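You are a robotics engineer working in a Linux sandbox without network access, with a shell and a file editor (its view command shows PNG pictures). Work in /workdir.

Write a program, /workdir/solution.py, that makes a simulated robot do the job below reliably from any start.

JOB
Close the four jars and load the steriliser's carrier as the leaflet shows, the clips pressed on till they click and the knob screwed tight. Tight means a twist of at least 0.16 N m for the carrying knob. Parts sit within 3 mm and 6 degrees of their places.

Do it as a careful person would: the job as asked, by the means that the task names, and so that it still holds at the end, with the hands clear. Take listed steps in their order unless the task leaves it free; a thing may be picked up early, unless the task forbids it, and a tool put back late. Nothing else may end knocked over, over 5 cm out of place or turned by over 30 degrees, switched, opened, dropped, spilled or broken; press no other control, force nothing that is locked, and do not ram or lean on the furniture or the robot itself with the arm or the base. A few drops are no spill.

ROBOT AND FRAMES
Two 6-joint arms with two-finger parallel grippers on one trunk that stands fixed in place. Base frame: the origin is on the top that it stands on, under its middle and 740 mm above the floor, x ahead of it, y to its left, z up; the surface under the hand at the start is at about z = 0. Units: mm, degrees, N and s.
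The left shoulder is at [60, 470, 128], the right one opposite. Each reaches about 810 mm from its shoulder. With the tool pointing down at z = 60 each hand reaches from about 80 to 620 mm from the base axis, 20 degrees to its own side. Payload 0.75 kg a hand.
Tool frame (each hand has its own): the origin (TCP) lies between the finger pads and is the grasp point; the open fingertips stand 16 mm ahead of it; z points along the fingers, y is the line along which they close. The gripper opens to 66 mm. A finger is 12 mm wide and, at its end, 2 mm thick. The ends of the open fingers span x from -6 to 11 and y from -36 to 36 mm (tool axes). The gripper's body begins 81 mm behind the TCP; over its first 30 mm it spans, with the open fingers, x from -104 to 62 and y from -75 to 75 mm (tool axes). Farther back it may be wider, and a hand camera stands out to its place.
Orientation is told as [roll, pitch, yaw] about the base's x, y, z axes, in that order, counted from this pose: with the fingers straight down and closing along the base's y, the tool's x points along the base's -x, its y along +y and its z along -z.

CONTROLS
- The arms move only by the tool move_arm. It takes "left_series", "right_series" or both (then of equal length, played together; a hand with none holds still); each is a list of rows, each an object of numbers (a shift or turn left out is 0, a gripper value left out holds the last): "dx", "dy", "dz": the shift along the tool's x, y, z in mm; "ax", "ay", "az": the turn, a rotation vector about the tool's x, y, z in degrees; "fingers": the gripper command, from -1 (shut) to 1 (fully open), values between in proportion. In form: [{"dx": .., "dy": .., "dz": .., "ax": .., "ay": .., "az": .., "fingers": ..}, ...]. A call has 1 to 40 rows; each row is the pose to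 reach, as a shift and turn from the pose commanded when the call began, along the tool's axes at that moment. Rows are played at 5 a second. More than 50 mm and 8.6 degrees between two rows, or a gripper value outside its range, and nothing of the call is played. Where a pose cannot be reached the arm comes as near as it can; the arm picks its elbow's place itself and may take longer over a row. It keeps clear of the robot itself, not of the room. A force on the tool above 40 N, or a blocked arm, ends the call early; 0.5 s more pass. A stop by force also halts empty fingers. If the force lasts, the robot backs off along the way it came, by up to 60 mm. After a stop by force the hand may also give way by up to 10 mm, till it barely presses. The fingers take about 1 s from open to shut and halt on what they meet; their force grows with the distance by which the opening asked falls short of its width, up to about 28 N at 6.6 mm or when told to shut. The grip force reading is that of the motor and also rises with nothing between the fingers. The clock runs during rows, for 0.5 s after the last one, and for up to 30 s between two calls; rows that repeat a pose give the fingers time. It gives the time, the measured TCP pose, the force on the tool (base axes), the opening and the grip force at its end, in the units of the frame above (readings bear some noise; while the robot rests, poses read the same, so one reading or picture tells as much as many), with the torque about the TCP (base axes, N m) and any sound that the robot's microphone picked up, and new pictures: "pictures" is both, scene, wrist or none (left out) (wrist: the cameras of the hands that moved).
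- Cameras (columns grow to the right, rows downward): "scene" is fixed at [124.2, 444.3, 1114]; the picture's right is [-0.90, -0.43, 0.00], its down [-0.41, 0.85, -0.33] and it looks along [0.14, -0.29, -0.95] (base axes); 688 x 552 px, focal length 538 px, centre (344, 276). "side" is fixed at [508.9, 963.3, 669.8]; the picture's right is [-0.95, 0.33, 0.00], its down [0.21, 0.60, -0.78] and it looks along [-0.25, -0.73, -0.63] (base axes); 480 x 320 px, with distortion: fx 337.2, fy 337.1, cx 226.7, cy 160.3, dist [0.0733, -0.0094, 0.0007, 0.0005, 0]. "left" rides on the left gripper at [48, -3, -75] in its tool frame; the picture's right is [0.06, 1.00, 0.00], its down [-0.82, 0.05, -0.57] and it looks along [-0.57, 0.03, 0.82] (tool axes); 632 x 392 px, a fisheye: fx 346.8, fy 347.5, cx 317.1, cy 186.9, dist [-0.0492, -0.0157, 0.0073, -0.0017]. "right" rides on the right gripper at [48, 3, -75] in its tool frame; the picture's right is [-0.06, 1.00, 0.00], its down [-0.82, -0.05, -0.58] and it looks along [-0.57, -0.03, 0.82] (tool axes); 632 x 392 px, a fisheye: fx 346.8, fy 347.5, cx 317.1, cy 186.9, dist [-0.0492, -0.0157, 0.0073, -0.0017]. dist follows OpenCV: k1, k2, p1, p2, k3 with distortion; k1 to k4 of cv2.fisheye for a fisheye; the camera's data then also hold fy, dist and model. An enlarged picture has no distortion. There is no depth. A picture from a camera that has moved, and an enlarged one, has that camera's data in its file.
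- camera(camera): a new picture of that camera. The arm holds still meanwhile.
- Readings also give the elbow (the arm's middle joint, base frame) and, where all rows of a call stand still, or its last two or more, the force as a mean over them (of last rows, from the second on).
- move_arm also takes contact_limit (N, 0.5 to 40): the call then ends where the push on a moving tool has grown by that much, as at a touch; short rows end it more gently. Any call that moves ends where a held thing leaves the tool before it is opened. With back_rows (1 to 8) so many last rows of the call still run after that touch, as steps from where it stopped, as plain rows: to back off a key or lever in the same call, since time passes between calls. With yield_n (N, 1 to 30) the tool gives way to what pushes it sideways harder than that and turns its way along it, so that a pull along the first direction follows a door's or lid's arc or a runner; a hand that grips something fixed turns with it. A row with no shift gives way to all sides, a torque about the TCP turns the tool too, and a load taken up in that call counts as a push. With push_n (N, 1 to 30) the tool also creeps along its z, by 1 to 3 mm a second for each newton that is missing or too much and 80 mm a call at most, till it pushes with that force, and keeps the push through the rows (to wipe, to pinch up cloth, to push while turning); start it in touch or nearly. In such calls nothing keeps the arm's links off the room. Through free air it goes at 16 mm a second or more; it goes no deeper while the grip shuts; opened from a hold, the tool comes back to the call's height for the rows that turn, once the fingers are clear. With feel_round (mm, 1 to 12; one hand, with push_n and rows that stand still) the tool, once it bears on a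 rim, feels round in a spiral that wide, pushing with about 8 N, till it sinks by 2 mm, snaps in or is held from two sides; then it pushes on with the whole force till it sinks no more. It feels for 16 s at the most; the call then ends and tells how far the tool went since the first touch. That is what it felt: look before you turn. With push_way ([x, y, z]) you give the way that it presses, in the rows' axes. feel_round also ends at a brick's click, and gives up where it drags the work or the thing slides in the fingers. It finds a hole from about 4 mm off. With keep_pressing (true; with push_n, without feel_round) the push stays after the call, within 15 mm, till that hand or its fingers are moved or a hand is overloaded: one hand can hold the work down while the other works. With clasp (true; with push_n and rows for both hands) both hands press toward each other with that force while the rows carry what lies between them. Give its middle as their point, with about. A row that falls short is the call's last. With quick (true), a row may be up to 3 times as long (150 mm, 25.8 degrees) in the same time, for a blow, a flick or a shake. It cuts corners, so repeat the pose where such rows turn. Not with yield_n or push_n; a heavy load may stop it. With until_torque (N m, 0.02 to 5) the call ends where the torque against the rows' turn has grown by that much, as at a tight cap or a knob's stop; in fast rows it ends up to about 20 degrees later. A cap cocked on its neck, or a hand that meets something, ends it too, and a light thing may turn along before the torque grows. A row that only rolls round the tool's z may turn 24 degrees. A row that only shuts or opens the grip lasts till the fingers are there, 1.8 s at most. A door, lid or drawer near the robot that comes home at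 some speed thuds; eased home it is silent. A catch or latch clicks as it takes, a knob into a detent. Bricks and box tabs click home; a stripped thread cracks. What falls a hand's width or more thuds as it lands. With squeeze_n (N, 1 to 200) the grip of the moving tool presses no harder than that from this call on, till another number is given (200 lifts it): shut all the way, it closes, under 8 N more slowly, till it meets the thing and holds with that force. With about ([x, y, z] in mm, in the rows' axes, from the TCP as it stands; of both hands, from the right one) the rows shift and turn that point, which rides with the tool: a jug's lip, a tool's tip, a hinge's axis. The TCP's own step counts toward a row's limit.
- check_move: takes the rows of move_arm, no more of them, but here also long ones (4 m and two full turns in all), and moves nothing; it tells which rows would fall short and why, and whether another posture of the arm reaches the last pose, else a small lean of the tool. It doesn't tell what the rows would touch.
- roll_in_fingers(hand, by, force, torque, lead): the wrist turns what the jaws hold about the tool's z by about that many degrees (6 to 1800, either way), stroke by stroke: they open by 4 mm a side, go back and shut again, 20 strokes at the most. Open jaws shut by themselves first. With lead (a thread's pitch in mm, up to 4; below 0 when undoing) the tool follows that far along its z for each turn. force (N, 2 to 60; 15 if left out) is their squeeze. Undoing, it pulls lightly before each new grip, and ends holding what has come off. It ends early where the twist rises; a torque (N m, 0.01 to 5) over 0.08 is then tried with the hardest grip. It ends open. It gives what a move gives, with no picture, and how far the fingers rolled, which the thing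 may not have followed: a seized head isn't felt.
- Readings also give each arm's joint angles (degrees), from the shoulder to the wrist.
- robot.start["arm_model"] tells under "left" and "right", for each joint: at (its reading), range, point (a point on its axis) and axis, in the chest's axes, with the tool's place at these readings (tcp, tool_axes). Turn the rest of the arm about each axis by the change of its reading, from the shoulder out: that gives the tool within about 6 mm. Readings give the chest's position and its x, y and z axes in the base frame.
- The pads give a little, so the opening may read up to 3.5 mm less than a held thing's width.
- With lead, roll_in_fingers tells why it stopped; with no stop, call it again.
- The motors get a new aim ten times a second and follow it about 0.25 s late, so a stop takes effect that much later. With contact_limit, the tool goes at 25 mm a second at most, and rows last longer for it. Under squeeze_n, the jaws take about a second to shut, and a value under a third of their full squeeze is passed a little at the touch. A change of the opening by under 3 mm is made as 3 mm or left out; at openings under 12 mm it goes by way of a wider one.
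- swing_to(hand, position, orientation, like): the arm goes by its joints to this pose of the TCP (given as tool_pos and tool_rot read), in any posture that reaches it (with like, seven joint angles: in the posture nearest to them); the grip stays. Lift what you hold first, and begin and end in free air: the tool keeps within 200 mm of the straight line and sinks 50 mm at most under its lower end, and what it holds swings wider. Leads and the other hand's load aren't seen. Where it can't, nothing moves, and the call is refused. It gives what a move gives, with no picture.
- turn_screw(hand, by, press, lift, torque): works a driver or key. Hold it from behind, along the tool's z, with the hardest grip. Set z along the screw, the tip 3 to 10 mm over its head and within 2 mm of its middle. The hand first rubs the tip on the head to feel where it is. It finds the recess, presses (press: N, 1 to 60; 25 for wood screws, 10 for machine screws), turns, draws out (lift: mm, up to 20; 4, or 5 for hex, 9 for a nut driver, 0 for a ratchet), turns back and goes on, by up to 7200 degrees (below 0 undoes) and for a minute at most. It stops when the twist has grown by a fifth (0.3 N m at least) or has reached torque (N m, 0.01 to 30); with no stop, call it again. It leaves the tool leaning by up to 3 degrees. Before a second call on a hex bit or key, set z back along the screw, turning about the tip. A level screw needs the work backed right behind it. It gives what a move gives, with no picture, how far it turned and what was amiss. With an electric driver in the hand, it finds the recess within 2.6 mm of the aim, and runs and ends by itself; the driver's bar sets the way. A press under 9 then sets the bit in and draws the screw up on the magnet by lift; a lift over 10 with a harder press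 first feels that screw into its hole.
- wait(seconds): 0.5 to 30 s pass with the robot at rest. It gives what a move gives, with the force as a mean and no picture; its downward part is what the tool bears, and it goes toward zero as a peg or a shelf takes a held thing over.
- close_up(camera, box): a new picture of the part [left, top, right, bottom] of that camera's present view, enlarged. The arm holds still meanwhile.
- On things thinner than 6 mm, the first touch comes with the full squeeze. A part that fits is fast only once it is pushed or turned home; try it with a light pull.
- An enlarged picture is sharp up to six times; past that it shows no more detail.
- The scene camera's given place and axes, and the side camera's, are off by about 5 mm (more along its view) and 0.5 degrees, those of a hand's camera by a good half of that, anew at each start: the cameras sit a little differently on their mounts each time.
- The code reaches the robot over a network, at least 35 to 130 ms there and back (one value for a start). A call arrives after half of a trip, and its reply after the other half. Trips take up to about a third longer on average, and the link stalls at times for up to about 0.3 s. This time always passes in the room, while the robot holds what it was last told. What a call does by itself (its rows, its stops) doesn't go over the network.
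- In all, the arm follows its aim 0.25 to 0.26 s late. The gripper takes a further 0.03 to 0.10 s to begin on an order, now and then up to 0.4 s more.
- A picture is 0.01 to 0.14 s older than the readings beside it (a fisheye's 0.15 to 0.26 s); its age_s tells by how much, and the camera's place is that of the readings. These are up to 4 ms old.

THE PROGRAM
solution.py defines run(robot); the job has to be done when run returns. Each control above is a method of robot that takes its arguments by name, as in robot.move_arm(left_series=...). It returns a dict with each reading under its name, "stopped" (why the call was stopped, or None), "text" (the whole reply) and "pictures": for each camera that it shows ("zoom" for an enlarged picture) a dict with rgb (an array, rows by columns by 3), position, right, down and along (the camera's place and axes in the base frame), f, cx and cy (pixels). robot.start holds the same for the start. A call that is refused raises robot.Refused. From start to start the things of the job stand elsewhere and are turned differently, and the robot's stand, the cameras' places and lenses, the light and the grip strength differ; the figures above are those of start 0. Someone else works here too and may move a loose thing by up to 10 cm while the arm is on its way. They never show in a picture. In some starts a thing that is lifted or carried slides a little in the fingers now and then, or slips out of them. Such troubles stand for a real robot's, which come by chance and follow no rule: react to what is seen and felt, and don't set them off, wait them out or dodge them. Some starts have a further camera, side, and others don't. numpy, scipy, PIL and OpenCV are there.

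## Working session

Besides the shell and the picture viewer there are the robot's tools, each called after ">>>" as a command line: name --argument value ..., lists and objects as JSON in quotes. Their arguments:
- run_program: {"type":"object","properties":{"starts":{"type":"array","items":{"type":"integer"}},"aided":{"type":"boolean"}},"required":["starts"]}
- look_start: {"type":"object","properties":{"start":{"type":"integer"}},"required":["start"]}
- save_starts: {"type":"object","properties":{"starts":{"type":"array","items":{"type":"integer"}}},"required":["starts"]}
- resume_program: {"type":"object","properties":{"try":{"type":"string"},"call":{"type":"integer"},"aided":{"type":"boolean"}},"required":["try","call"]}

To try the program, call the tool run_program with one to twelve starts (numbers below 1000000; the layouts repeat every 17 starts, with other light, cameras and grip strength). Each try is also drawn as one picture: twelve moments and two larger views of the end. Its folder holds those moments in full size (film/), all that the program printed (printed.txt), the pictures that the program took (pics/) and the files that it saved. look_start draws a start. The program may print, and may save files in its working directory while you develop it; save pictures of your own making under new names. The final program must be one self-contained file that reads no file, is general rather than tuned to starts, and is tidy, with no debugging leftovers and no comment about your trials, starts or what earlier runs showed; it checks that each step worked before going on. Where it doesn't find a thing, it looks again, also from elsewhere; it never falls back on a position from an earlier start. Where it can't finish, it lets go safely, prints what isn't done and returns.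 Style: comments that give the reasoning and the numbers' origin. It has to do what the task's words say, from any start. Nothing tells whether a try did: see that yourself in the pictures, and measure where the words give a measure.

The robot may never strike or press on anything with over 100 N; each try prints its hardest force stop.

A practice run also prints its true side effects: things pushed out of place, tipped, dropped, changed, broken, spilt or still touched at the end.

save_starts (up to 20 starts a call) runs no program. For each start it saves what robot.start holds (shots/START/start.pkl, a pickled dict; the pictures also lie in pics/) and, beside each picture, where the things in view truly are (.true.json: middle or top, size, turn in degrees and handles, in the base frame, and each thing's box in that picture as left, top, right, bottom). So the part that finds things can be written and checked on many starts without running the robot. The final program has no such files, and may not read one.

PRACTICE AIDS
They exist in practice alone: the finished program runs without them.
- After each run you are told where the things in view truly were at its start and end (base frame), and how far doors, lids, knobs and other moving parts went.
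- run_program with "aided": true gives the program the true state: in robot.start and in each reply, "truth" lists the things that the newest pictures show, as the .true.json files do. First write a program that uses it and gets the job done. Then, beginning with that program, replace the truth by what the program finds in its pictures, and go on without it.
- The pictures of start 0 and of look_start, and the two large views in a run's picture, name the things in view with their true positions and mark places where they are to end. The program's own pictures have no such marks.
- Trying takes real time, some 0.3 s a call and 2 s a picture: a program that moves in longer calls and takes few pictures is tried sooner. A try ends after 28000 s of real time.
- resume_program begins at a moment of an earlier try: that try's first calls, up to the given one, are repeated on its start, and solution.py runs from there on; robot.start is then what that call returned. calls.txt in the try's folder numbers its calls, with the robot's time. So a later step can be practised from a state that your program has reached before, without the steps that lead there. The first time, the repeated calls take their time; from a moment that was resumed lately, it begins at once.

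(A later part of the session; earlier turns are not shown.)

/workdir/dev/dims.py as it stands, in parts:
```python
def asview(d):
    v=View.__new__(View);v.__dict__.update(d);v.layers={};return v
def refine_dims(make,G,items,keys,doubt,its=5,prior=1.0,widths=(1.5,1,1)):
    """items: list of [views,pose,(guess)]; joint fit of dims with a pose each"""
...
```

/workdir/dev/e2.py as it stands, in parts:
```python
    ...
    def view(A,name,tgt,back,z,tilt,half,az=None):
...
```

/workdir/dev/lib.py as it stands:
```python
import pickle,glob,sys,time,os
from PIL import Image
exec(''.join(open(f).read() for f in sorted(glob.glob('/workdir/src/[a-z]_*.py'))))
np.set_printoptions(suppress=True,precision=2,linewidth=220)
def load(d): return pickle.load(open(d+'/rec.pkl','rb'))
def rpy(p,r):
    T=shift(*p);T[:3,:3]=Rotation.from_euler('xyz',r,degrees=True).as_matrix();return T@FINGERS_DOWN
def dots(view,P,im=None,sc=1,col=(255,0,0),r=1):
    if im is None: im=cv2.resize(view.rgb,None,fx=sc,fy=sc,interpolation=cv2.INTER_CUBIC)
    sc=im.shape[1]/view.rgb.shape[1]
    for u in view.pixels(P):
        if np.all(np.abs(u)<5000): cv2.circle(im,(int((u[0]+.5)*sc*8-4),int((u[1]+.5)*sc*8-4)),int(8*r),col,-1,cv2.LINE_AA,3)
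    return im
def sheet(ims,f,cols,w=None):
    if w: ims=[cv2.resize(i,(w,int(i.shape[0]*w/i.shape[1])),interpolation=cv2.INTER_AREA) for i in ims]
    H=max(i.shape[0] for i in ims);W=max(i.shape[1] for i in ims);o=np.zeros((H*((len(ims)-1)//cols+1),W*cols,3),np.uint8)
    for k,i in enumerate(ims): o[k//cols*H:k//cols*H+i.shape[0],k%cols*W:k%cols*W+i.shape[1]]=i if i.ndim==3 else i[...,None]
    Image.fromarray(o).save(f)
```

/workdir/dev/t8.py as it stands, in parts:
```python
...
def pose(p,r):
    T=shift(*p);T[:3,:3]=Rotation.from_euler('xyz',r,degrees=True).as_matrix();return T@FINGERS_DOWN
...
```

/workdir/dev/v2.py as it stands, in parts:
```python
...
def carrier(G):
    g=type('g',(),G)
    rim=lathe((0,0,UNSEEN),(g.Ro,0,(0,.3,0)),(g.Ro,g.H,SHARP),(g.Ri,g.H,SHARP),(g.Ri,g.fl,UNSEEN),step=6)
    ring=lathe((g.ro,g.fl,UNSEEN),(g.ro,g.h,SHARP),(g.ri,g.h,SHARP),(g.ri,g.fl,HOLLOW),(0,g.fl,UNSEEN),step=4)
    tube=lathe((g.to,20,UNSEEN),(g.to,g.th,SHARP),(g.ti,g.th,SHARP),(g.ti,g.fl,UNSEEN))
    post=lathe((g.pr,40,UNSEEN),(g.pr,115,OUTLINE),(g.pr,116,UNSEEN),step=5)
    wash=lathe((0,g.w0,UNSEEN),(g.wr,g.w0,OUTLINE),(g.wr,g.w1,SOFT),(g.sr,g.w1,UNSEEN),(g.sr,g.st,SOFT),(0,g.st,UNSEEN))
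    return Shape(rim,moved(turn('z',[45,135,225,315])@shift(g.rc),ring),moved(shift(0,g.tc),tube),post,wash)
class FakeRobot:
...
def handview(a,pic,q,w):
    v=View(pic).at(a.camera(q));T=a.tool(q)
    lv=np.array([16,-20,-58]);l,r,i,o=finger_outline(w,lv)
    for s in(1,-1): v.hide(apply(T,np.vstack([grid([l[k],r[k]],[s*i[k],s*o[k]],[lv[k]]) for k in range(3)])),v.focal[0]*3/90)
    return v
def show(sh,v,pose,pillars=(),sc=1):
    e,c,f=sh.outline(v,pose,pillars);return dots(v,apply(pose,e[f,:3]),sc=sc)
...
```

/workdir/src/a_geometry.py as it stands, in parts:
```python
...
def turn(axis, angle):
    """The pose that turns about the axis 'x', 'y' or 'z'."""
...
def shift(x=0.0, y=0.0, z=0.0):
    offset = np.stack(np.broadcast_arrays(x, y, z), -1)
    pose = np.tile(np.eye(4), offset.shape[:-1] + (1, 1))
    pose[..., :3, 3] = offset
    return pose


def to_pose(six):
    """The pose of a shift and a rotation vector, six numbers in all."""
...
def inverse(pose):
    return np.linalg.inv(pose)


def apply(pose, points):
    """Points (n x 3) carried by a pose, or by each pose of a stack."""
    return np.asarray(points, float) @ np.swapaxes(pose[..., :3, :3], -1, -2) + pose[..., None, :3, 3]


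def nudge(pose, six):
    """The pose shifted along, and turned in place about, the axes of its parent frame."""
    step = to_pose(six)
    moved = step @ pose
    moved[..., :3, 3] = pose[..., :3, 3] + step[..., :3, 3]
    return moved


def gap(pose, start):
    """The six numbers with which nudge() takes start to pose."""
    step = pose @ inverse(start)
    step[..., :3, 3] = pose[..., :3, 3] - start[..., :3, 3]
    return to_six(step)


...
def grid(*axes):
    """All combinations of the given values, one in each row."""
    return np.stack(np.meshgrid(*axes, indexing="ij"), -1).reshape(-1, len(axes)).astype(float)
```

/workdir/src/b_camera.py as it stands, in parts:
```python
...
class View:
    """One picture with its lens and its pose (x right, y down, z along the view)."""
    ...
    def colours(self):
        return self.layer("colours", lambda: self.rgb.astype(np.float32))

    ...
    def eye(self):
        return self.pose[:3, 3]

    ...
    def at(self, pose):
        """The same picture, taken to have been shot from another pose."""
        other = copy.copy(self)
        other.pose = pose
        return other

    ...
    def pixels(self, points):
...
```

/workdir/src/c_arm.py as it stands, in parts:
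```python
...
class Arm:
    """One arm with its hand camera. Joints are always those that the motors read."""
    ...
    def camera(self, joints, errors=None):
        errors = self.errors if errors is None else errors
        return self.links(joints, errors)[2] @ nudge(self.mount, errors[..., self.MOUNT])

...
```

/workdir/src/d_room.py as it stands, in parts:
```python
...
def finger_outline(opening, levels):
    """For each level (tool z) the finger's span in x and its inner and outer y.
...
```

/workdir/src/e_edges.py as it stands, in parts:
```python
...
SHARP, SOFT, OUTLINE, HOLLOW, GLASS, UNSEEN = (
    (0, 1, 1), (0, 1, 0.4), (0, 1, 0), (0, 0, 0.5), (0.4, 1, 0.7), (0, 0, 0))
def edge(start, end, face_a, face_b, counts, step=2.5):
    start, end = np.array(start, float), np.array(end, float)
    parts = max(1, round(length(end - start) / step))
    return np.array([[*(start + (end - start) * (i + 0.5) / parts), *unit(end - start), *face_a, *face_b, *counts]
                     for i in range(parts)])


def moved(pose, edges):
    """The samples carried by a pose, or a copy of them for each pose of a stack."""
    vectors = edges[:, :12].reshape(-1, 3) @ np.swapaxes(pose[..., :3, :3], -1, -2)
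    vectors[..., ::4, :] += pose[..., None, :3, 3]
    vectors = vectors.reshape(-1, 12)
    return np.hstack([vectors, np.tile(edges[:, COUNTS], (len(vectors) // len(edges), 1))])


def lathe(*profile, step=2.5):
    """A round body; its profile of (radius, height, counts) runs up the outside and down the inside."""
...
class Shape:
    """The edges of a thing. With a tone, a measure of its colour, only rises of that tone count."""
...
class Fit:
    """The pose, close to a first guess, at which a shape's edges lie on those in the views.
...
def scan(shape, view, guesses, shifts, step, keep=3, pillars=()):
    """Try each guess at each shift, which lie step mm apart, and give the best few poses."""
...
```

View /tmp/a.png

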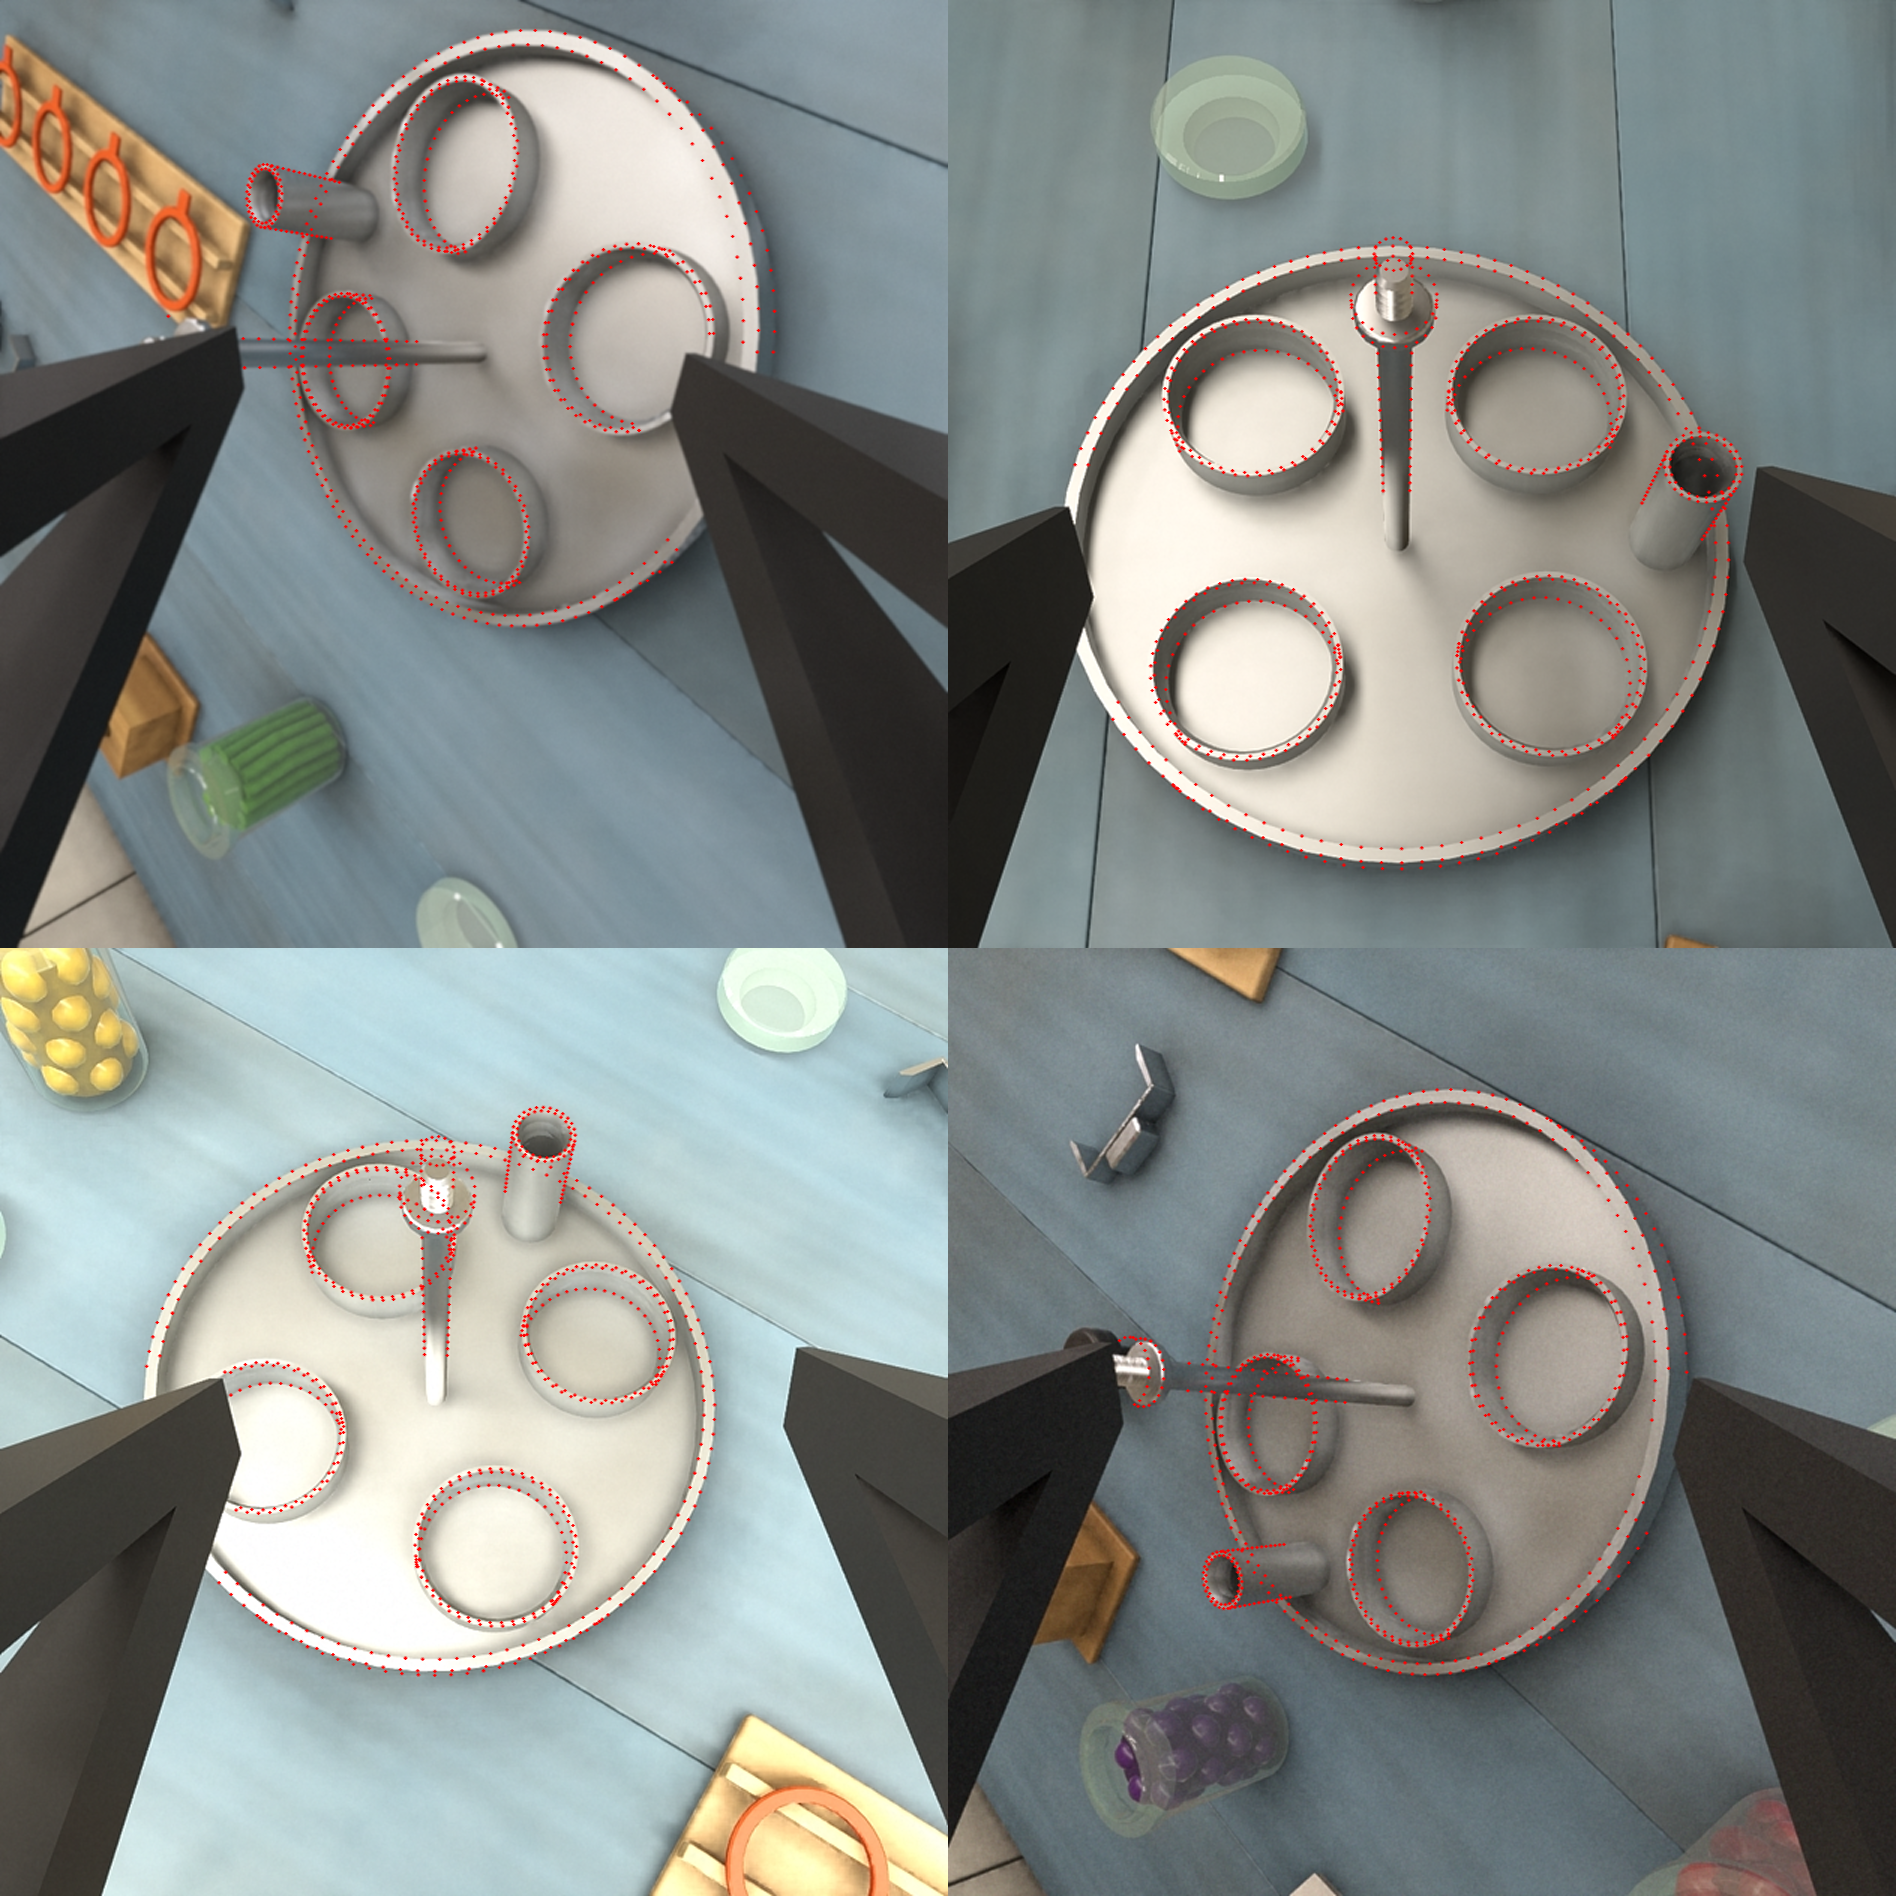

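```bash
cd /workdir; cat > dev/v3.py <<'E'
__name__='x'
exec(open('dev/v2.py').read());exec(open('dev/dims.py').read())
D=pickle.load(open('/tmp/calfits.pkl','rb'))
items=[[[asview(v)],f['pose']] for s,side,q,v,f in D[::2] if f['score']>.68]
G.update(ro=30.3,ri=27.8,to=11.7,ti=9.6,w0=127,w1=131,st=145,wr=9,rc=66.3,fl=3)
G=refine_dims(carrier,G,items,[k for k in G if k!='Ro'],[30,30,30,4,4,4],its=7,widths=(2.5,2,1.5))
G=refine_dims(carrier,G,items,[k for k in G if k!='Ro'],[30,30,30,4,4,4],its=6)
ims=[]
for it in items[1:40:7]:
    v=it[0][0];im=show(carrier(G),v,it[1],sc=3);u=v.pixels(apply(it[1],[[0,0,135],[0,88,50],[46,-46,18]]))*3
    im=np.pad(im,[(400,400),(400,400),(0,0)])
    for x,y in u.astype(int)+400: ims.append(im[y-150:y+150,x-150:x+150])
sheet(ims,'/tmp/a.png',6)
E
python3 dev/v3.py
```

```text
{'Ro': 107.0, 'Ri': 102.85, 'H': 15.36, 'rc': 66.13, 'ro': 29.81, 'ri': 27.95, 'h': 18.8, 'tc': 87.96, 'to': 11.16, 'ti': 9.68, 'th': 55.54, 'pr': 3.94, 'wr': 8.92, 'w0': 126.86, 'w1': 130.88, 'fl': 2.29, 'sr': 3.94, 'st': 144.9} 0.811
{'Ro': 107.0, 'Ri': 102.87, 'H': 15.17, 'rc': 66.06, 'ro': 29.76, 'ri': 27.91, 'h': 19.26, 'tc': 88.04, 'to': 11.17, 'ti': 9.67, 'th': 55.37, 'pr': 3.95, 'wr': 8.89, 'w0': 127.82, 'w1': 131.27, 'fl': 2.3, 'sr': 3.91, 'st': 145.32} 0.913
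{'Ro': 107.0, 'Ri': 102.87, 'H': 15.41, 'rc': 66.07, 'ro': 29.77, 'ri': 27.91, 'h': 19.42, 'tc': 88.05, 'to': 11.17, 'ti': 9.66, 'th': 55.54, 'pr': 3.95, 'wr': 8.85, 'w0': 128.24, 'w1': 131.52, 'fl': 2.36, 'sr': 3.91, 'st': 145.51} 0.924
{'Ro': 107.0, 'Ri': 102.87, 'H': 15.51, 'rc': 66.07, 'ro': 29.77, 'ri': 27.91, 'h': 19.54, 'tc': 88.05, 'to': 11.18, 'ti': 9.66, 'th': 55.65, 'pr': 3.95, 'wr': 8.82, 'w0': 128.36, 'w1': 131.68, 'fl': 2.39, 'sr': 3.91, 'st': 145.56} 0.924
{'Ro': 107.0, 'Ri': 102.87, 'H': 15.57, 'rc': 66.07, 'ro': 29.77, 'ri': 27.91, 'h': 19.6, 'tc': 88.05, 'to': 11.17, 'ti': 9.66, 'th': 55.71, 'pr': 3.95, 'wr': 8.8, 'w0': 128.4, 'w1': 131.75, 'fl': 2.41, 'sr': 3.91, 'st': 145.56} 0.924
{'Ro': 107.0, 'Ri': 102.87, 'H': 15.6, 'rc': 66.07, 'ro': 29.77, 'ri': 27.91, 'h': 19.62, 'tc': 88.05, 'to': 11.17, 'ti': 9.66, 'th': 55.73, 'pr': 3.95, 'wr': 8.77, 'w0': 128.39, 'w1': 131.81, 'fl': 2.4, 'sr': 3.91, 'st': 145.52} 0.924
{'Ro': 107.0, 'Ri': 102.87, 'H': 15.61, 'rc': 66.07, 'ro': 29.77, 'ri': 27.91, 'h': 19.64, 'tc': 88.05, 'to': 11.17, 'ti': 9.66, 'th': 55.75, 'pr': 3.95, 'wr': 8.75, 'w0': 128.38, 'w1': 131.86, 'fl': 2.39, 'sr': 3.9, 'st': 145.47} 0.924
{'Ro': 107.0, 'Ri': 102.87, 'H': 15.66, 'rc': 66.06, 'ro': 29.79, 'ri': 27.91, 'h': 19.68, 'tc': 88.05, 'to': 11.19, 'ti': 9.66, 'th': 55.79, 'pr': 3.95, 'wr': 8.74, 'w0': 128.32, 'w1': 131.91, 'fl': 2.51, 'sr': 3.9, 'st': 145.44} 0.899
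{'Ro': 107.0, 'Ri': 102.87, 'H': 15.68, 'rc': 66.06, 'ro': 29.79, 'ri': 27.91, 'h': 19.7, 'tc': 88.05, 'to': 11.19, 'ti': 9.66, 'th': 55.81, 'pr': 3.95, 'wr': 8.73, 'w0': 128.29, 'w1': 131.96, 'fl': 2.6, 'sr': 3.9, 'st': 145.41} 0.9
{'Ro': 107.0, 'Ri': 102.87, 'H': 15.69, 'rc': 66.06, 'ro': 29.79, 'ri': 27.91, 'h': 19.7, 'tc': 88.05, 'to': 11.19, 'ti': 9.66, 'th': 55.82, 'pr': 3.95, 'wr': 8.71, 'w0': 128.25, 'w1': 132.01, 'fl': 2.66, 'sr': 3.9, 'st': 145.39} 0.9
{'Ro': 107.0, 'Ri': 102.87, 'H': 15.69, 'rc': 66.06, 'ro': 29.79, 'ri': 27.91, 'h': 19.71, 'tc': 88.05, 'to': 11.19, 'ti': 9.66, 'th': 55.82, 'pr': 3.95, 'wr': 8.7, 'w0': 128.23, 'w1': 132.08, 'fl': 2.69, 'sr': 3.9, 'st': 145.37} 0.9
{'Ro': 107.0, 'Ri': 102.87, 'H': 15.69, 'rc': 66.06, 'ro': 29.79, 'ri': 27.91, 'h': 19.71, 'tc': 88.05, 'to': 11.19, 'ti': 9.66, 'th': 55.82, 'pr': 3.95, 'wr': 8.68, 'w0': 128.2, 'w1': 132.14, 'fl': 2.72, 'sr': 3.9, 'st': 145.35} 0.9
{'Ro': 107.0, 'Ri': 102.87, 'H': 15.7, 'rc': 66.06, 'ro': 29.79, 'ri': 27.91, 'h': 19.71, 'tc': 88.05, 'to': 11.19, 'ti': 9.66, 'th': 55.83, 'pr': 3.95, 'wr': 8.65, 'w0': 128.17, 'w1': 132.19, 'fl': 2.74, 'sr': 3.9, 'st': 145.31} 0.9
```

View /tmp/a.png

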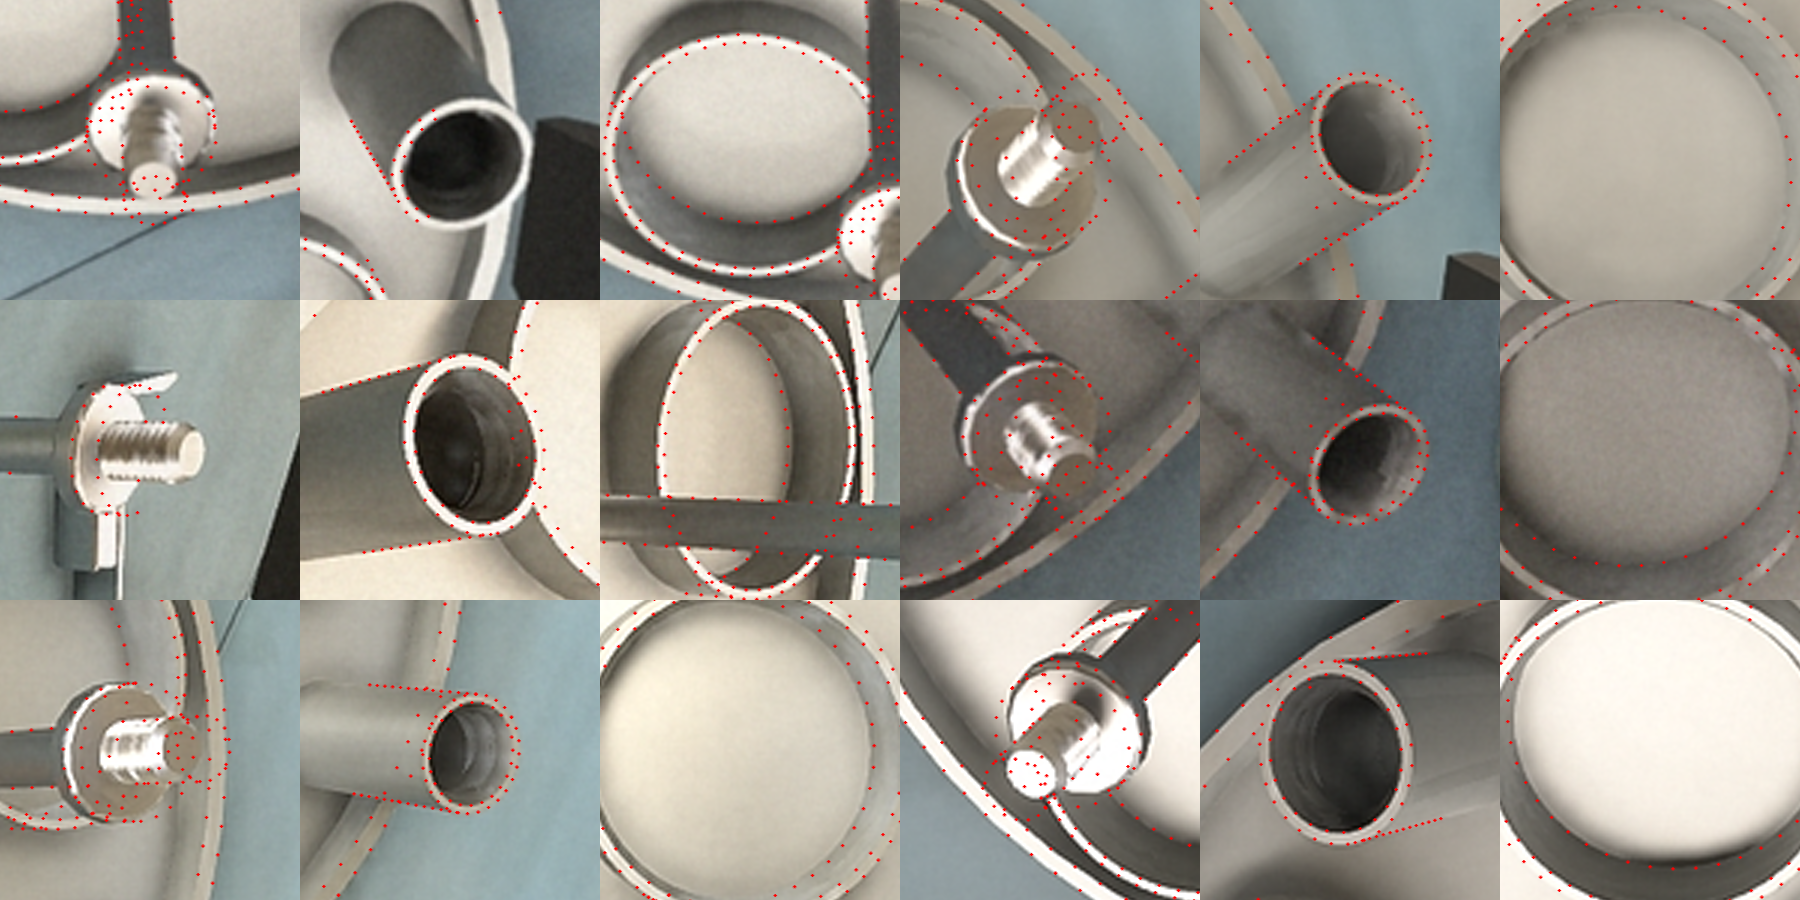

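```bash
cd /workdir; cat > dev/v3.py <<'E'
__name__='x'
exec(open('dev/v2.py').read());exec(open('dev/dims.py').read())
D=pickle.load(open('/tmp/calfits.pkl','rb'))
items=[[[asview(v)],f['pose']] for s,side,q,v,f in D[::2] if f['score']>.68]
G.update({'Ri': 102.87, 'H': 16, 'rc': 66.06, 'ro': 29.79, 'ri': 27.91, 'h': 20, 'tc': 88.05, 'to': 11.19, 'ti': 9.66, 'th': 56, 'pr': 3.95, 'wr': 9, 'w0': 124, 'w1': 127, 'fl': 3, 'sr': 3.6, 'st': 143})
sh=carrier(G)
for it in items: it[1]=Fit(sh,it[0],it[1],[30,30,30,4,4,4],widths=(3,2.5,2,1.5,1,1)).pose
for r0,zs in((9,np.arange(119,134,1.)),(3.3,np.arange(138,150,1.))):
  for r in(r0-.6,r0,r0+.6):
    o=[]
    for z in zs:
        s=Shape(lathe((r,z-1,UNSEEN),(r,z,SHARP),(0,z,UNSEEN),step=1));o.append(np.mean([Fit(s,it[0],it[1],np.ones(6)*1e-3,widths=(1,)).score for it in items]))
    print(r,zs[0],np.array(o))
G=refine_dims(carrier,G,items,[k for k in G if k not in('Ro','H')],[30,30,30,4,4,4],its=4,widths=(2,1.5))
E
python3 dev/v3.py
```

```text
8.4 119.0 [0.42 0.43 0.45 0.46 0.48 0.51 0.68 0.55 0.51 0.67 0.68 0.61 0.49 0.47 0.47]
9 119.0 [0.42 0.41 0.43 0.45 0.45 0.48 0.52 0.72 0.61 0.58 0.66 0.56 0.54 0.48 0.49]
9.6 119.0 [0.41 0.4  0.41 0.43 0.43 0.45 0.48 0.55 0.6  0.52 0.47 0.56 0.53 0.52 0.45]
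2.6999999999999997 138.0 [0.47 0.38 0.36 0.65 0.49 0.33 0.33 0.3  0.3  0.33 0.37 0.36]
3.3 138.0 [0.48 0.49 0.45 0.58 0.55 0.39 0.32 0.33 0.3  0.3  0.33 0.35]
3.9 138.0 [0.51 0.54 0.7  0.44 0.45 0.46 0.35 0.34 0.3  0.31 0.3  0.33]
{'Ro': 107.0, 'Ri': 102.88, 'H': 16.0, 'rc': 66.07, 'ro': 29.77, 'ri': 27.91, 'h': 20.02, 'tc': 88.05, 'to': 11.17, 'ti': 9.65, 'th': 56.14, 'pr': 3.95, 'wr': 9.01, 'w0': 124.39, 'w1': 127.0, 'fl': 2.9, 'sr': 3.71, 'st': 142.89} 0.922
{'Ro': 107.0, 'Ri': 102.88, 'H': 16.0, 'rc': 66.07, 'ro': 29.77, 'ri': 27.91, 'h': 20.02, 'tc': 88.05, 'to': 11.17, 'ti': 9.66, 'th': 56.15, 'pr': 3.95, 'wr': 9.0, 'w0': 124.9, 'w1': 126.98, 'fl': 2.84, 'sr': 3.78, 'st': 142.81} 0.923
{'Ro': 107.0, 'Ri': 102.88, 'H': 16.0, 'rc': 66.08, 'ro': 29.77, 'ri': 27.91, 'h': 20.01, 'tc': 88.05, 'to': 11.17, 'ti': 9.66, 'th': 56.14, 'pr': 3.95, 'wr': 9.02, 'w0': 125.91, 'w1': 127.01, 'fl': 2.78, 'sr': 3.83, 'st': 142.81} 0.924
{'Ro': 107.0, 'Ri': 102.88, 'H': 16.0, 'rc': 66.08, 'ro': 29.77, 'ri': 27.91, 'h': 20.01, 'tc': 88.05, 'to': 11.17, 'ti': 9.66, 'th': 56.13, 'pr': 3.95, 'wr': 9.04, 'w0': 126.2, 'w1': 126.99, 'fl': 2.77, 'sr': 3.84, 'st': 142.77} 0.929
```

```bash
cd /workdir
cat > src/f_shapes.py <<'E'
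# ---------------------------------------------------------------------------------------------
# The things, as measured in close-ups from many sides
# ---------------------------------------------------------------------------------------------

def darkness(colours):
    return -np.minimum(colours.mean(-1), 110)


def finger_shape(opening):
    """The three edges of each finger that the hand camera sees against the background."""
    (left, *_, tip_left), (_, right, _, tip_right), (inner, *_, tip_inner), (_, outer, _, tip_outer) = (
        finger_outline(opening, [-40, -20, 0, 16]))
    lines = [([tip_right - 1, tip_inner, 16], [tip_left + 1, tip_inner, 16], [0, -1, 1]),
             ([tip_left, tip_inner, 16], [left, inner, -40], [-1, -1, 0]),
             ([tip_right, tip_outer, 16], [right, outer, -20], [1, 1, 0])]
    return Shape(*(edge(*(np.multiply(v, [1, side, 1]) for v in (start, end, out, out)), (1, 1, 1), step=1.5)
                   for start, end, out in lines for side in (1, -1)), tone=darkness)


# The carrier's frame has the thermometer's tube on its y axis.
RING_RADIUS, TUBE_Y, TUBE_TOP, FLOOR, WASHER_TOP, STUD_TOP = 66.05, 88.05, 56.1, 3.0, 129.0, 141.0
CARRIER_SHAPE = Shape(
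    lathe((0, 0, UNSEEN), (107, 0, (0, 0.3, 0)), (107, 16, SHARP), (102.9, 16, SHARP), (102.9, FLOOR, UNSEEN), step=6),
    moved(turn("z", [45, 135, 225, 315]) @ shift(RING_RADIUS),
          lathe((29.8, FLOOR, UNSEEN), (29.8, 20, SHARP), (27.9, 20, SHARP), (27.9, FLOOR, HOLLOW),
                (0, FLOOR, UNSEEN), step=4)),
    moved(shift(0, TUBE_Y), lathe((11.2, 20, UNSEEN), (11.2, TUBE_TOP, SHARP), (9.65, TUBE_TOP, SHARP),
                                  (9.65, FLOOR, UNSEEN), step=2)),
    lathe((3.95, 40, UNSEEN), (3.95, 115, OUTLINE), (3.95, 116, UNSEEN), step=5),
    lathe((0, 126, UNSEEN), (9, 126, OUTLINE), (9, 128.4, SOFT), (3.9, WASHER_TOP, UNSEEN), (3.9, 140, OUTLINE),
          (3, STUD_TOP, SOFT), (0, STUD_TOP, UNSEEN), step=1.5))


E
cat > dev/v4.py <<'E'
__name__='x'
exec(open('dev/v2.py').read());exec(open('dev/dims.py').read())
from scipy.optimize import least_squares
SIG=np.r_[1,1,1,4,4,4,0.01,.05,.15,.1,.1,0.01,8,8,4,.3,.3,.3,3,3,3,.4,.4,.4]
def about(point,pose,doubt):
    return gap(shift(*point)@to_pose(0.01*np.diag(doubt))@shift(*-np.asarray(point))@pose,pose).T/0.01
def sighting(view,fit,floor):
    R=np.kron(np.eye(2),view.pose[:3,:3]);cov=np.linalg.inv(R.T@fit.weight@R+1e-4*np.eye(6))+np.diag(np.square(floor))
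    return inverse(view.pose)@fit.pose,np.linalg.cholesky(np.linalg.inv(cov)).T
def solve(a,C,S,F):
    q=np.array([s[0] for s in S]);M=np.array([s[1] for s in S]);W=np.array([s[2] for s in S])
    def f(x,raw=False):
        e=x*SIG;r=gap(inverse(a.camera(q,e))@C,M);g=gap(inverse(nudge(a.mount,e[18:])),F[0]) if F else np.zeros(6)
        if raw: return r,g
        return np.r_[np.einsum('nij,nj->ni',W,r).ravel(),F[1]@g if F else 0,x]
    r=least_squares(f,a.errors/SIG,loss='soft_l1',f_scale=2);a.errors=r.x*SIG;return f(r.x,True)
out={};RR=[];GG=[]
for s in (18,19,20,22,23,24,25,29,32,33):
    R=FakeRobot(f'runs/013_start{s}');T=R.S['truth'][0];C=shift(*T['centre'][:2],0)@turn('z',T['yaw'])
    for side in('left','right'):
        t0=time.time();a=Arm(R,side);cal=[c for c in R.S['cal'] if c['side']==side]
        vs=[a.lens.at(a.mount),View(R.S[side+'_fing']['pic']).at(a.mount)]+[View(c['pic']).at(a.mount) for c in cal[::3]]
        fs=finger_shape(66);f=Fit(fs,vs,np.eye(4),about(a.mount[:3,3],np.eye(4),SIG[18:]),widths=(25,18,12,8,6,4,3,2,1.5,1.5))
        F=sighting(vs[0],f,[.1,.1,.1,.1,.1,.1]);a.errors[18:]=gap(inverse(f.pose)@a.mount,a.mount);m0=a.errors[18:].copy()
        S=[];sc=[]
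        for k,c in enumerate(cal):
            v=handview(a,c['pic'],c['q'],66)
            P,w=scan(CARRIER_SHAPE,v,[nudge(C,[0,0,0,0,0,x]) for x in(-5,0,5)],grid(np.arange(-48,49,4),np.arange(-48,49,4),[0])@v.pose[:3,:3].T,4,keep=2)
            def ref(p):
                D=[30,30,30,3,3,3];p=Fit(CARRIER_SHAPE,[v],C,D,p,widths=(w,w,w*.7,w*.7,w*.5,3,2)).pose
                P,_=scan(CARRIER_SHAPE,v,[p],grid(np.arange(-4,4.1,1),np.arange(-4,4.1,1),[-6,-3,0,3,6])@v.pose[:3,:3].T,1,keep=2)
                return max((Fit(CARRIER_SHAPE,[v],C,D,p,widths=(3,2,2,1.5,1.5,1,1)) for p in P),key=lambda f:f.score)
            ff=ref(P[0]);sc.append(ff.score)
            if ff.score>.7: S.append((c['q'],*sighting(v,ff,[.25,.25,.25,.05,.05,.05])));r,g=solve(a,C,S,F)
        e1=a.errors.copy();r2,_=solve(a,C,S,None);m2=a.errors[18:].copy();a.errors=e1
        print(s,side,'fing %.2f'%f.score,np.array(sc),'rms',np.sqrt((r**2).mean(0)),'t %.1f'%(time.time()-t0));print('     ',a.errors,'dm',m2-m0)
        out[s,side]=a.errors;RR.append(r);GG.append(m2-m0)
print(np.mean(GG,0),np.std(GG,0));E=np.array(list(out.values()));print(E.mean(0));print(E.std(0))
pickle.dump(out,open('/tmp/errs.pkl','wb'))
E
python3 dev/v4.py
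```

```text
18 left fing 0.93 [0.88 0.86 0.87 0.84 0.88 0.87 0.86 0.85 0.89] rms [0.18 0.16 0.15 0.05 0.09 0.1 ] t 3.6
      [-0.55 -0.6   0.47  1.65  0.12 -1.78  0.    0.01 -0.04 -0.09  0.01 -0.    2.08 -2.43 -7.28  0.1   0.26 -0.05  0.53 -1.77 -4.77  0.33 -0.11  0.07] dm [-0.44  0.09  1.18  0.05  0.03 -0.07]
18 right fing 0.95 [0.92 0.9  0.9  0.9  0.9  0.89 0.91 0.89 0.92] rms [0.12 0.13 0.12 0.05 0.05 0.06] t 3.7
      [ 0.59 -0.13  0.95 -2.44  0.09  1.61  0.    0.01 -0.04 -0.13 -0.06  0.    2.01  2.24 -6.32 -0.18 -0.3   0.05  2.1  -1.72  0.92 -0.37  0.    0.39] dm [-0.4  -0.45  1.49 -0.1   0.02 -0.4 ]
19 left fing 0.95 [0.9  0.92 0.91 0.91 0.91 0.92 0.92 0.92 0.91] rms [0.19 0.18 0.23 0.06 0.04 0.07] t 3.8
      [-0.63 -0.16  0.3   0.74  0.16 -0.57 -0.    0.01 -0.05 -0.17 -0.02 -0.    5.    1.16 -7.43  0.12  0.01 -0.05  1.96  3.04 -1.09 -0.31  0.   -0.32] dm [-0.33  0.23  1.67  0.03 -0.03  0.3 ]
19 right fing 0.96 [0.91 0.91 0.89 0.92 0.91 0.92 0.91 0.91 0.91] rms [0.25 0.21 0.13 0.04 0.04 0.03] t 3.7
      [-1.16  0.16  0.41  2.3  -0.08 -2.81 -0.    0.01 -0.11 -0.07 -0.05 -0.   -4.82  2.07 -7.81  0.03 -0.24 -0.09  1.59  2.17 -3.91 -0.04 -0.19  0.09] dm [-0.34 -0.    1.49  0.02 -0.   -0.15]
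20 left fing 0.93 [0.87 0.9  0.88 0.85 0.89 0.87 0.9  0.87 0.89] rms [0.38 0.26 0.2  0.05 0.06 0.05] t 3.9
      [ 0.28 -0.15  0.06 -0.87 -0.87  0.95 -0.    0.01 -0.05 -0.13 -0.13 -0.   -4.13 -0.27 -7.39 -0.01  0.14  0.03 -2.52  2.68 -1.93 -0.11 -0.06 -0.26] dm [-0.59  0.15  1.66  0.07  0.18  0.27]
20 right fing 0.96 [0.89 0.88 0.92 0.88 0.9  0.9  0.9  0.89 0.89] rms [0.24 0.22 0.2  0.04 0.04 0.04] t 3.8
      [ 0.36  0.19  0.54 -1.25 -0.09  0.34  0.   -0.   -0.12 -0.09 -0.04  0.   -1.32  1.86 -7.78 -0.12 -0.18  0.03  3.93  2.65 -5.08 -0.12  0.14 -0.03] dm [-0.22 -0.02  1.76 -0.03 -0.07 -0.01]
22 left fing 0.96 [0.58 0.89 0.88 0.89 0.92 0.89 0.89 0.89 0.89] rms [0.13 0.17 0.16 0.05 0.04 0.07] t 3.8
      [ 0.8  -0.51  0.65 -2.32  1.21 -4.49  0.    0.   -0.14 -0.14  0.03 -0.    3.55  1.05 -7.64 -0.    0.38  0.07  3.07  1.3  -2.06  0.06  0.25 -0.27] dm [-0.21  0.13  1.26  0.   -0.02  0.22]
22 right fing 0.96 [0.87 0.88 0.93 0.93 0.87 0.84 0.84 0.9  0.93] rms [0.32 0.28 0.2  0.13 0.08 0.08] t 3.7
      [ 0.3  -0.35  0.93 -0.6   1.99 -3.01 -0.    0.02 -0.14 -0.05 -0.04  0.    8.43  0.32 -7.74  0.03  0.04  0.03  0.77 -1.98 -3.32  0.04 -0.16 -0.24] dm [-0.57 -0.08  1.43 -0.16  0.06  0.22]
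23 left fing 0.93 [0.58 0.92 0.93 0.92 0.93 0.92 0.92 0.92 0.92] rms [0.27 0.07 0.13 0.05 0.05 0.07] t 3.6
      [ 0.33 -0.25 -0.1  -0.31  0.71 -3.64 -0.    0.01 -0.08 -0.14 -0.06  0.   -1.82 -1.82 -9.12  0.03  0.24  0.03  0.45 -3.82  0.27 -0.07 -0.31 -0.17] dm [-0.35 -0.11  1.29 -0.16  0.08  0.15]
23 right fing 0.95 [0.68 0.9  0.92 0.91 0.92 0.9  0.9  0.92 0.9 ] rms [0.17 0.09 0.18 0.02 0.02 0.04] t 3.6
      [-0.61 -0.41  0.2   3.39  1.47 -0.91 -0.    0.01 -0.05 -0.07 -0.08 -0.    7.67 -4.16 -8.19  0.23  0.18 -0.05  2.51  2.41 -4.02  0.15 -0.3   0.15] dm [-0.31 -0.02  1.55  0.08 -0.03 -0.19]
24 left fing 0.95 [0.56 0.6  0.58 0.9  0.9  0.91 0.9  0.9  0.91] rms [0.14 0.07 0.11 0.07 0.05 0.05] t 3.6
      [ 0.06  0.16 -0.04 -0.54  2.49 -3.87 -0.    0.   -0.07 -0.12 -0.01  0.    8.88 -0.2  -8.39 -0.04 -0.06  0.01 -1.29 -0.24 -3.34  0.3  -0.14  0.08] dm [-0.42  0.01  1.69  0.09  0.11 -0.1 ]
24 right fing 0.97 [0.7  0.9  0.92 0.91 0.9  0.91 0.9  0.91 0.92] rms [0.43 0.64 0.58 0.22 0.66 0.07] t 3.8
      [-0.68  0.    0.56  1.88 -1.61  3.01 -0.    0.01 -0.1  -0.18  0.02 -0.   -5.83 -0.52 -6.68  0.13 -0.04 -0.06  0.13 -0.64 -5.08 -0.13 -0.16  0.22] dm [-0.34 -0.48  1.68 -0.1   0.04 -0.2 ]
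25 left fing 0.93 [0.53 0.91 0.9  0.92 0.91 0.91 0.91 0.89 0.89] rms [0.12 0.24 0.17 0.05 0.05 0.06] t 3.3
      [-0.44  0.02  0.55  0.54  1.64 -2.97  0.    0.   -0.08 -0.1  -0.04  0.    9.93  0.99 -7.    0.14 -0.09 -0.04 -5.56 -5.32  3.57 -0.12  0.08 -0.17] dm [-0.59 -0.03  1.12 -0.16  0.29  0.17]
25 right fing 0.93 [0.72 0.93 0.93 0.9  0.89 0.92 0.91 0.92 0.91] rms [0.23 0.36 0.19 0.06 0.55 0.19] t 3.3
      [-0.6  -0.29  0.75  0.82 -0.63  2.28  0.   -0.01 -0.12 -0.14 -0.08 -0.   -4.78  2.39 -7.6  -0.03  0.26 -0.05 -0.14 -2.67  0.67  0.1  -0.3  -0.14] dm [-0.76 -0.13  1.83 -0.15  0.15  0.19]
29 left fing 0.92 [0.93 0.9  0.91 0.9  0.91 0.9  0.9  0.89 0.93] rms [0.15 0.18 0.16 0.05 0.06 0.05] t 3.7
      [ 0.17 -0.09  0.71 -1.95  1.26  0.   -0.    0.01 -0.09 -0.13 -0.1   0.    7.07  3.45 -6.88  0.03 -0.17  0.02 -0.98 -1.04 -3.04 -0.03 -0.05 -0.05] dm [-0.6   0.16  1.49  0.03  0.2   0.08]
29 right fing 0.96 [0.92 0.91 0.91 0.9  0.91 0.93 0.91 0.92 0.9 ] rms [0.13 0.18 0.29 0.05 0.02 0.08] t 3.6
      [ 0.57 -0.36  0.59 -2.79  1.31  1.72  0.    0.01 -0.06 -0.09 -0.02  0.    3.3   3.73 -7.33 -0.22  0.07  0.05  4.25  0.35 -1.55  0.04 -0.08  0.48] dm [-0.23 -0.33  1.77 -0.04 -0.05 -0.5 ]
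32 left fing 0.95 [0.57 0.63 0.57 0.88 0.89 0.88 0.89 0.9  0.89] rms [0.22 0.29 0.22 0.07 0.08 0.07] t 3.1
      [ 0.84 -0.43  0.73 -4.58 -2.3  -0.35 -0.   -0.01 -0.19 -0.07 -0.1   0.   -5.1   7.67 -7.52 -0.03  0.44  0.07  2.22 -0.37 -3.01  0.15 -0.02 -0.  ] dm [-0.52 -0.28  1.93  0.01 -0.07  0.01]
32 right fing 0.97 [0.9  0.92 0.91 0.92 0.91 0.93 0.93 0.91 0.89] rms [0.36 0.69 0.4  0.05 0.05 0.07] t 3.6
      [-0.43  0.11  0.44  0.46 -1.52  2.79 -0.   -0.01 -0.14 -0.09 -0.01 -0.   -8.82  3.13 -8.5  -0.03 -0.07 -0.04  0.91 -1.98 -3.18  0.19 -0.01  0.24] dm [-0.65 -0.2   1.59 -0.08  0.06 -0.22]
33 left fing 0.94 [0.89 0.93 0.88 0.91 0.93 0.91 0.9  0.92 0.91] rms [0.37 0.43 0.21 0.06 0.11 0.09] t 3.6
      [ 0.42 -0.15 -0.06 -1.75 -2.68 -1.94  0.    0.   -0.06 -0.06 -0.03 -0.   -9.29  1.32 -7.73 -0.11  0.24  0.04 -2.5  -0.85  2.05  0.13 -0.12 -0.37] dm [-0.38  0.35  1.12  0.02  0.24  0.39]
33 right fing 0.95 [0.71 0.87 0.88 0.87 0.87 0.86 0.88 0.86 0.88] rms [0.14 0.23 0.14 0.18 0.23 0.11] t 3.8
      [-0.23 -0.06  0.05  0.46  0.35  2.14  0.    0.01  0.03 -0.09 -0.02  0.    1.26  0.87 -7.12  0.02 -0.19 -0.02 -0.83  1.85  1.54 -0.3  -0.07 -0.22] dm [-0.7   0.1   1.1  -0.01  0.17  0.23]
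[-0.45 -0.05  1.5  -0.03  0.07  0.02] [0.16 0.21 0.25 0.08 0.1  0.24]
[-0.03 -0.16  0.43 -0.36  0.15 -0.57 -0.    0.01 -0.09 -0.11 -0.04  0.    0.66  1.14 -7.57  0.    0.05 -0.    0.53 -0.3  -1.82 -0.   -0.08 -0.03]
[0.56 0.23 0.32 1.9  1.39 2.34 0.   0.01 0.05 0.04 0.04 0.   5.91 2.45 0.63 0.11 0.21 0.05 2.32 2.28 2.48 0.19 0.14 0.23]
```

```bash
cd /workdir; cat > dev/v5.py <<'E'
exec(open('dev/lib.py').read())
ims=[]
for s in (18,19,20,22,23,24,25,29,32,33):
    ims.append(None)
    st,calls,S=load(f'runs/013_start{s}')
    v=View(S['scene']);big=np.zeros((552*3,688*3,3),np.uint8)
    for t in S['tiles']:
        w=View(t);k=3*v.focal[0]/w.focal[0];c=(v.centre+.5)*3-.5
        cv2.warpAffine(w.rgb,np.array([[k,0,c[0]-k*w.centre[0]],[0,k,c[1]-k*w.centre[1]]]),big.shape[1::-1],big,cv2.INTER_LINEAR,cv2.BORDER_TRANSPARENT)
    ims[-1]=big
sheet(ims[1:],'/tmp/a.png',3,680)
E
python3 dev/v5.py; ls runs/005_start4/
```

```text
calls.txt
data.pkl
film
film.png
out.txt
pics
printed.txt
solution.py
z_carr.png
z_carrier.png
z_clip.png
z_g0.png
z_g1.png
z_g2.png
z_g3.png
z_jar.png
z_jar2.png
z_knob.png
z_lid.png
z_post.png
z_seal.png
z_therm.png
```

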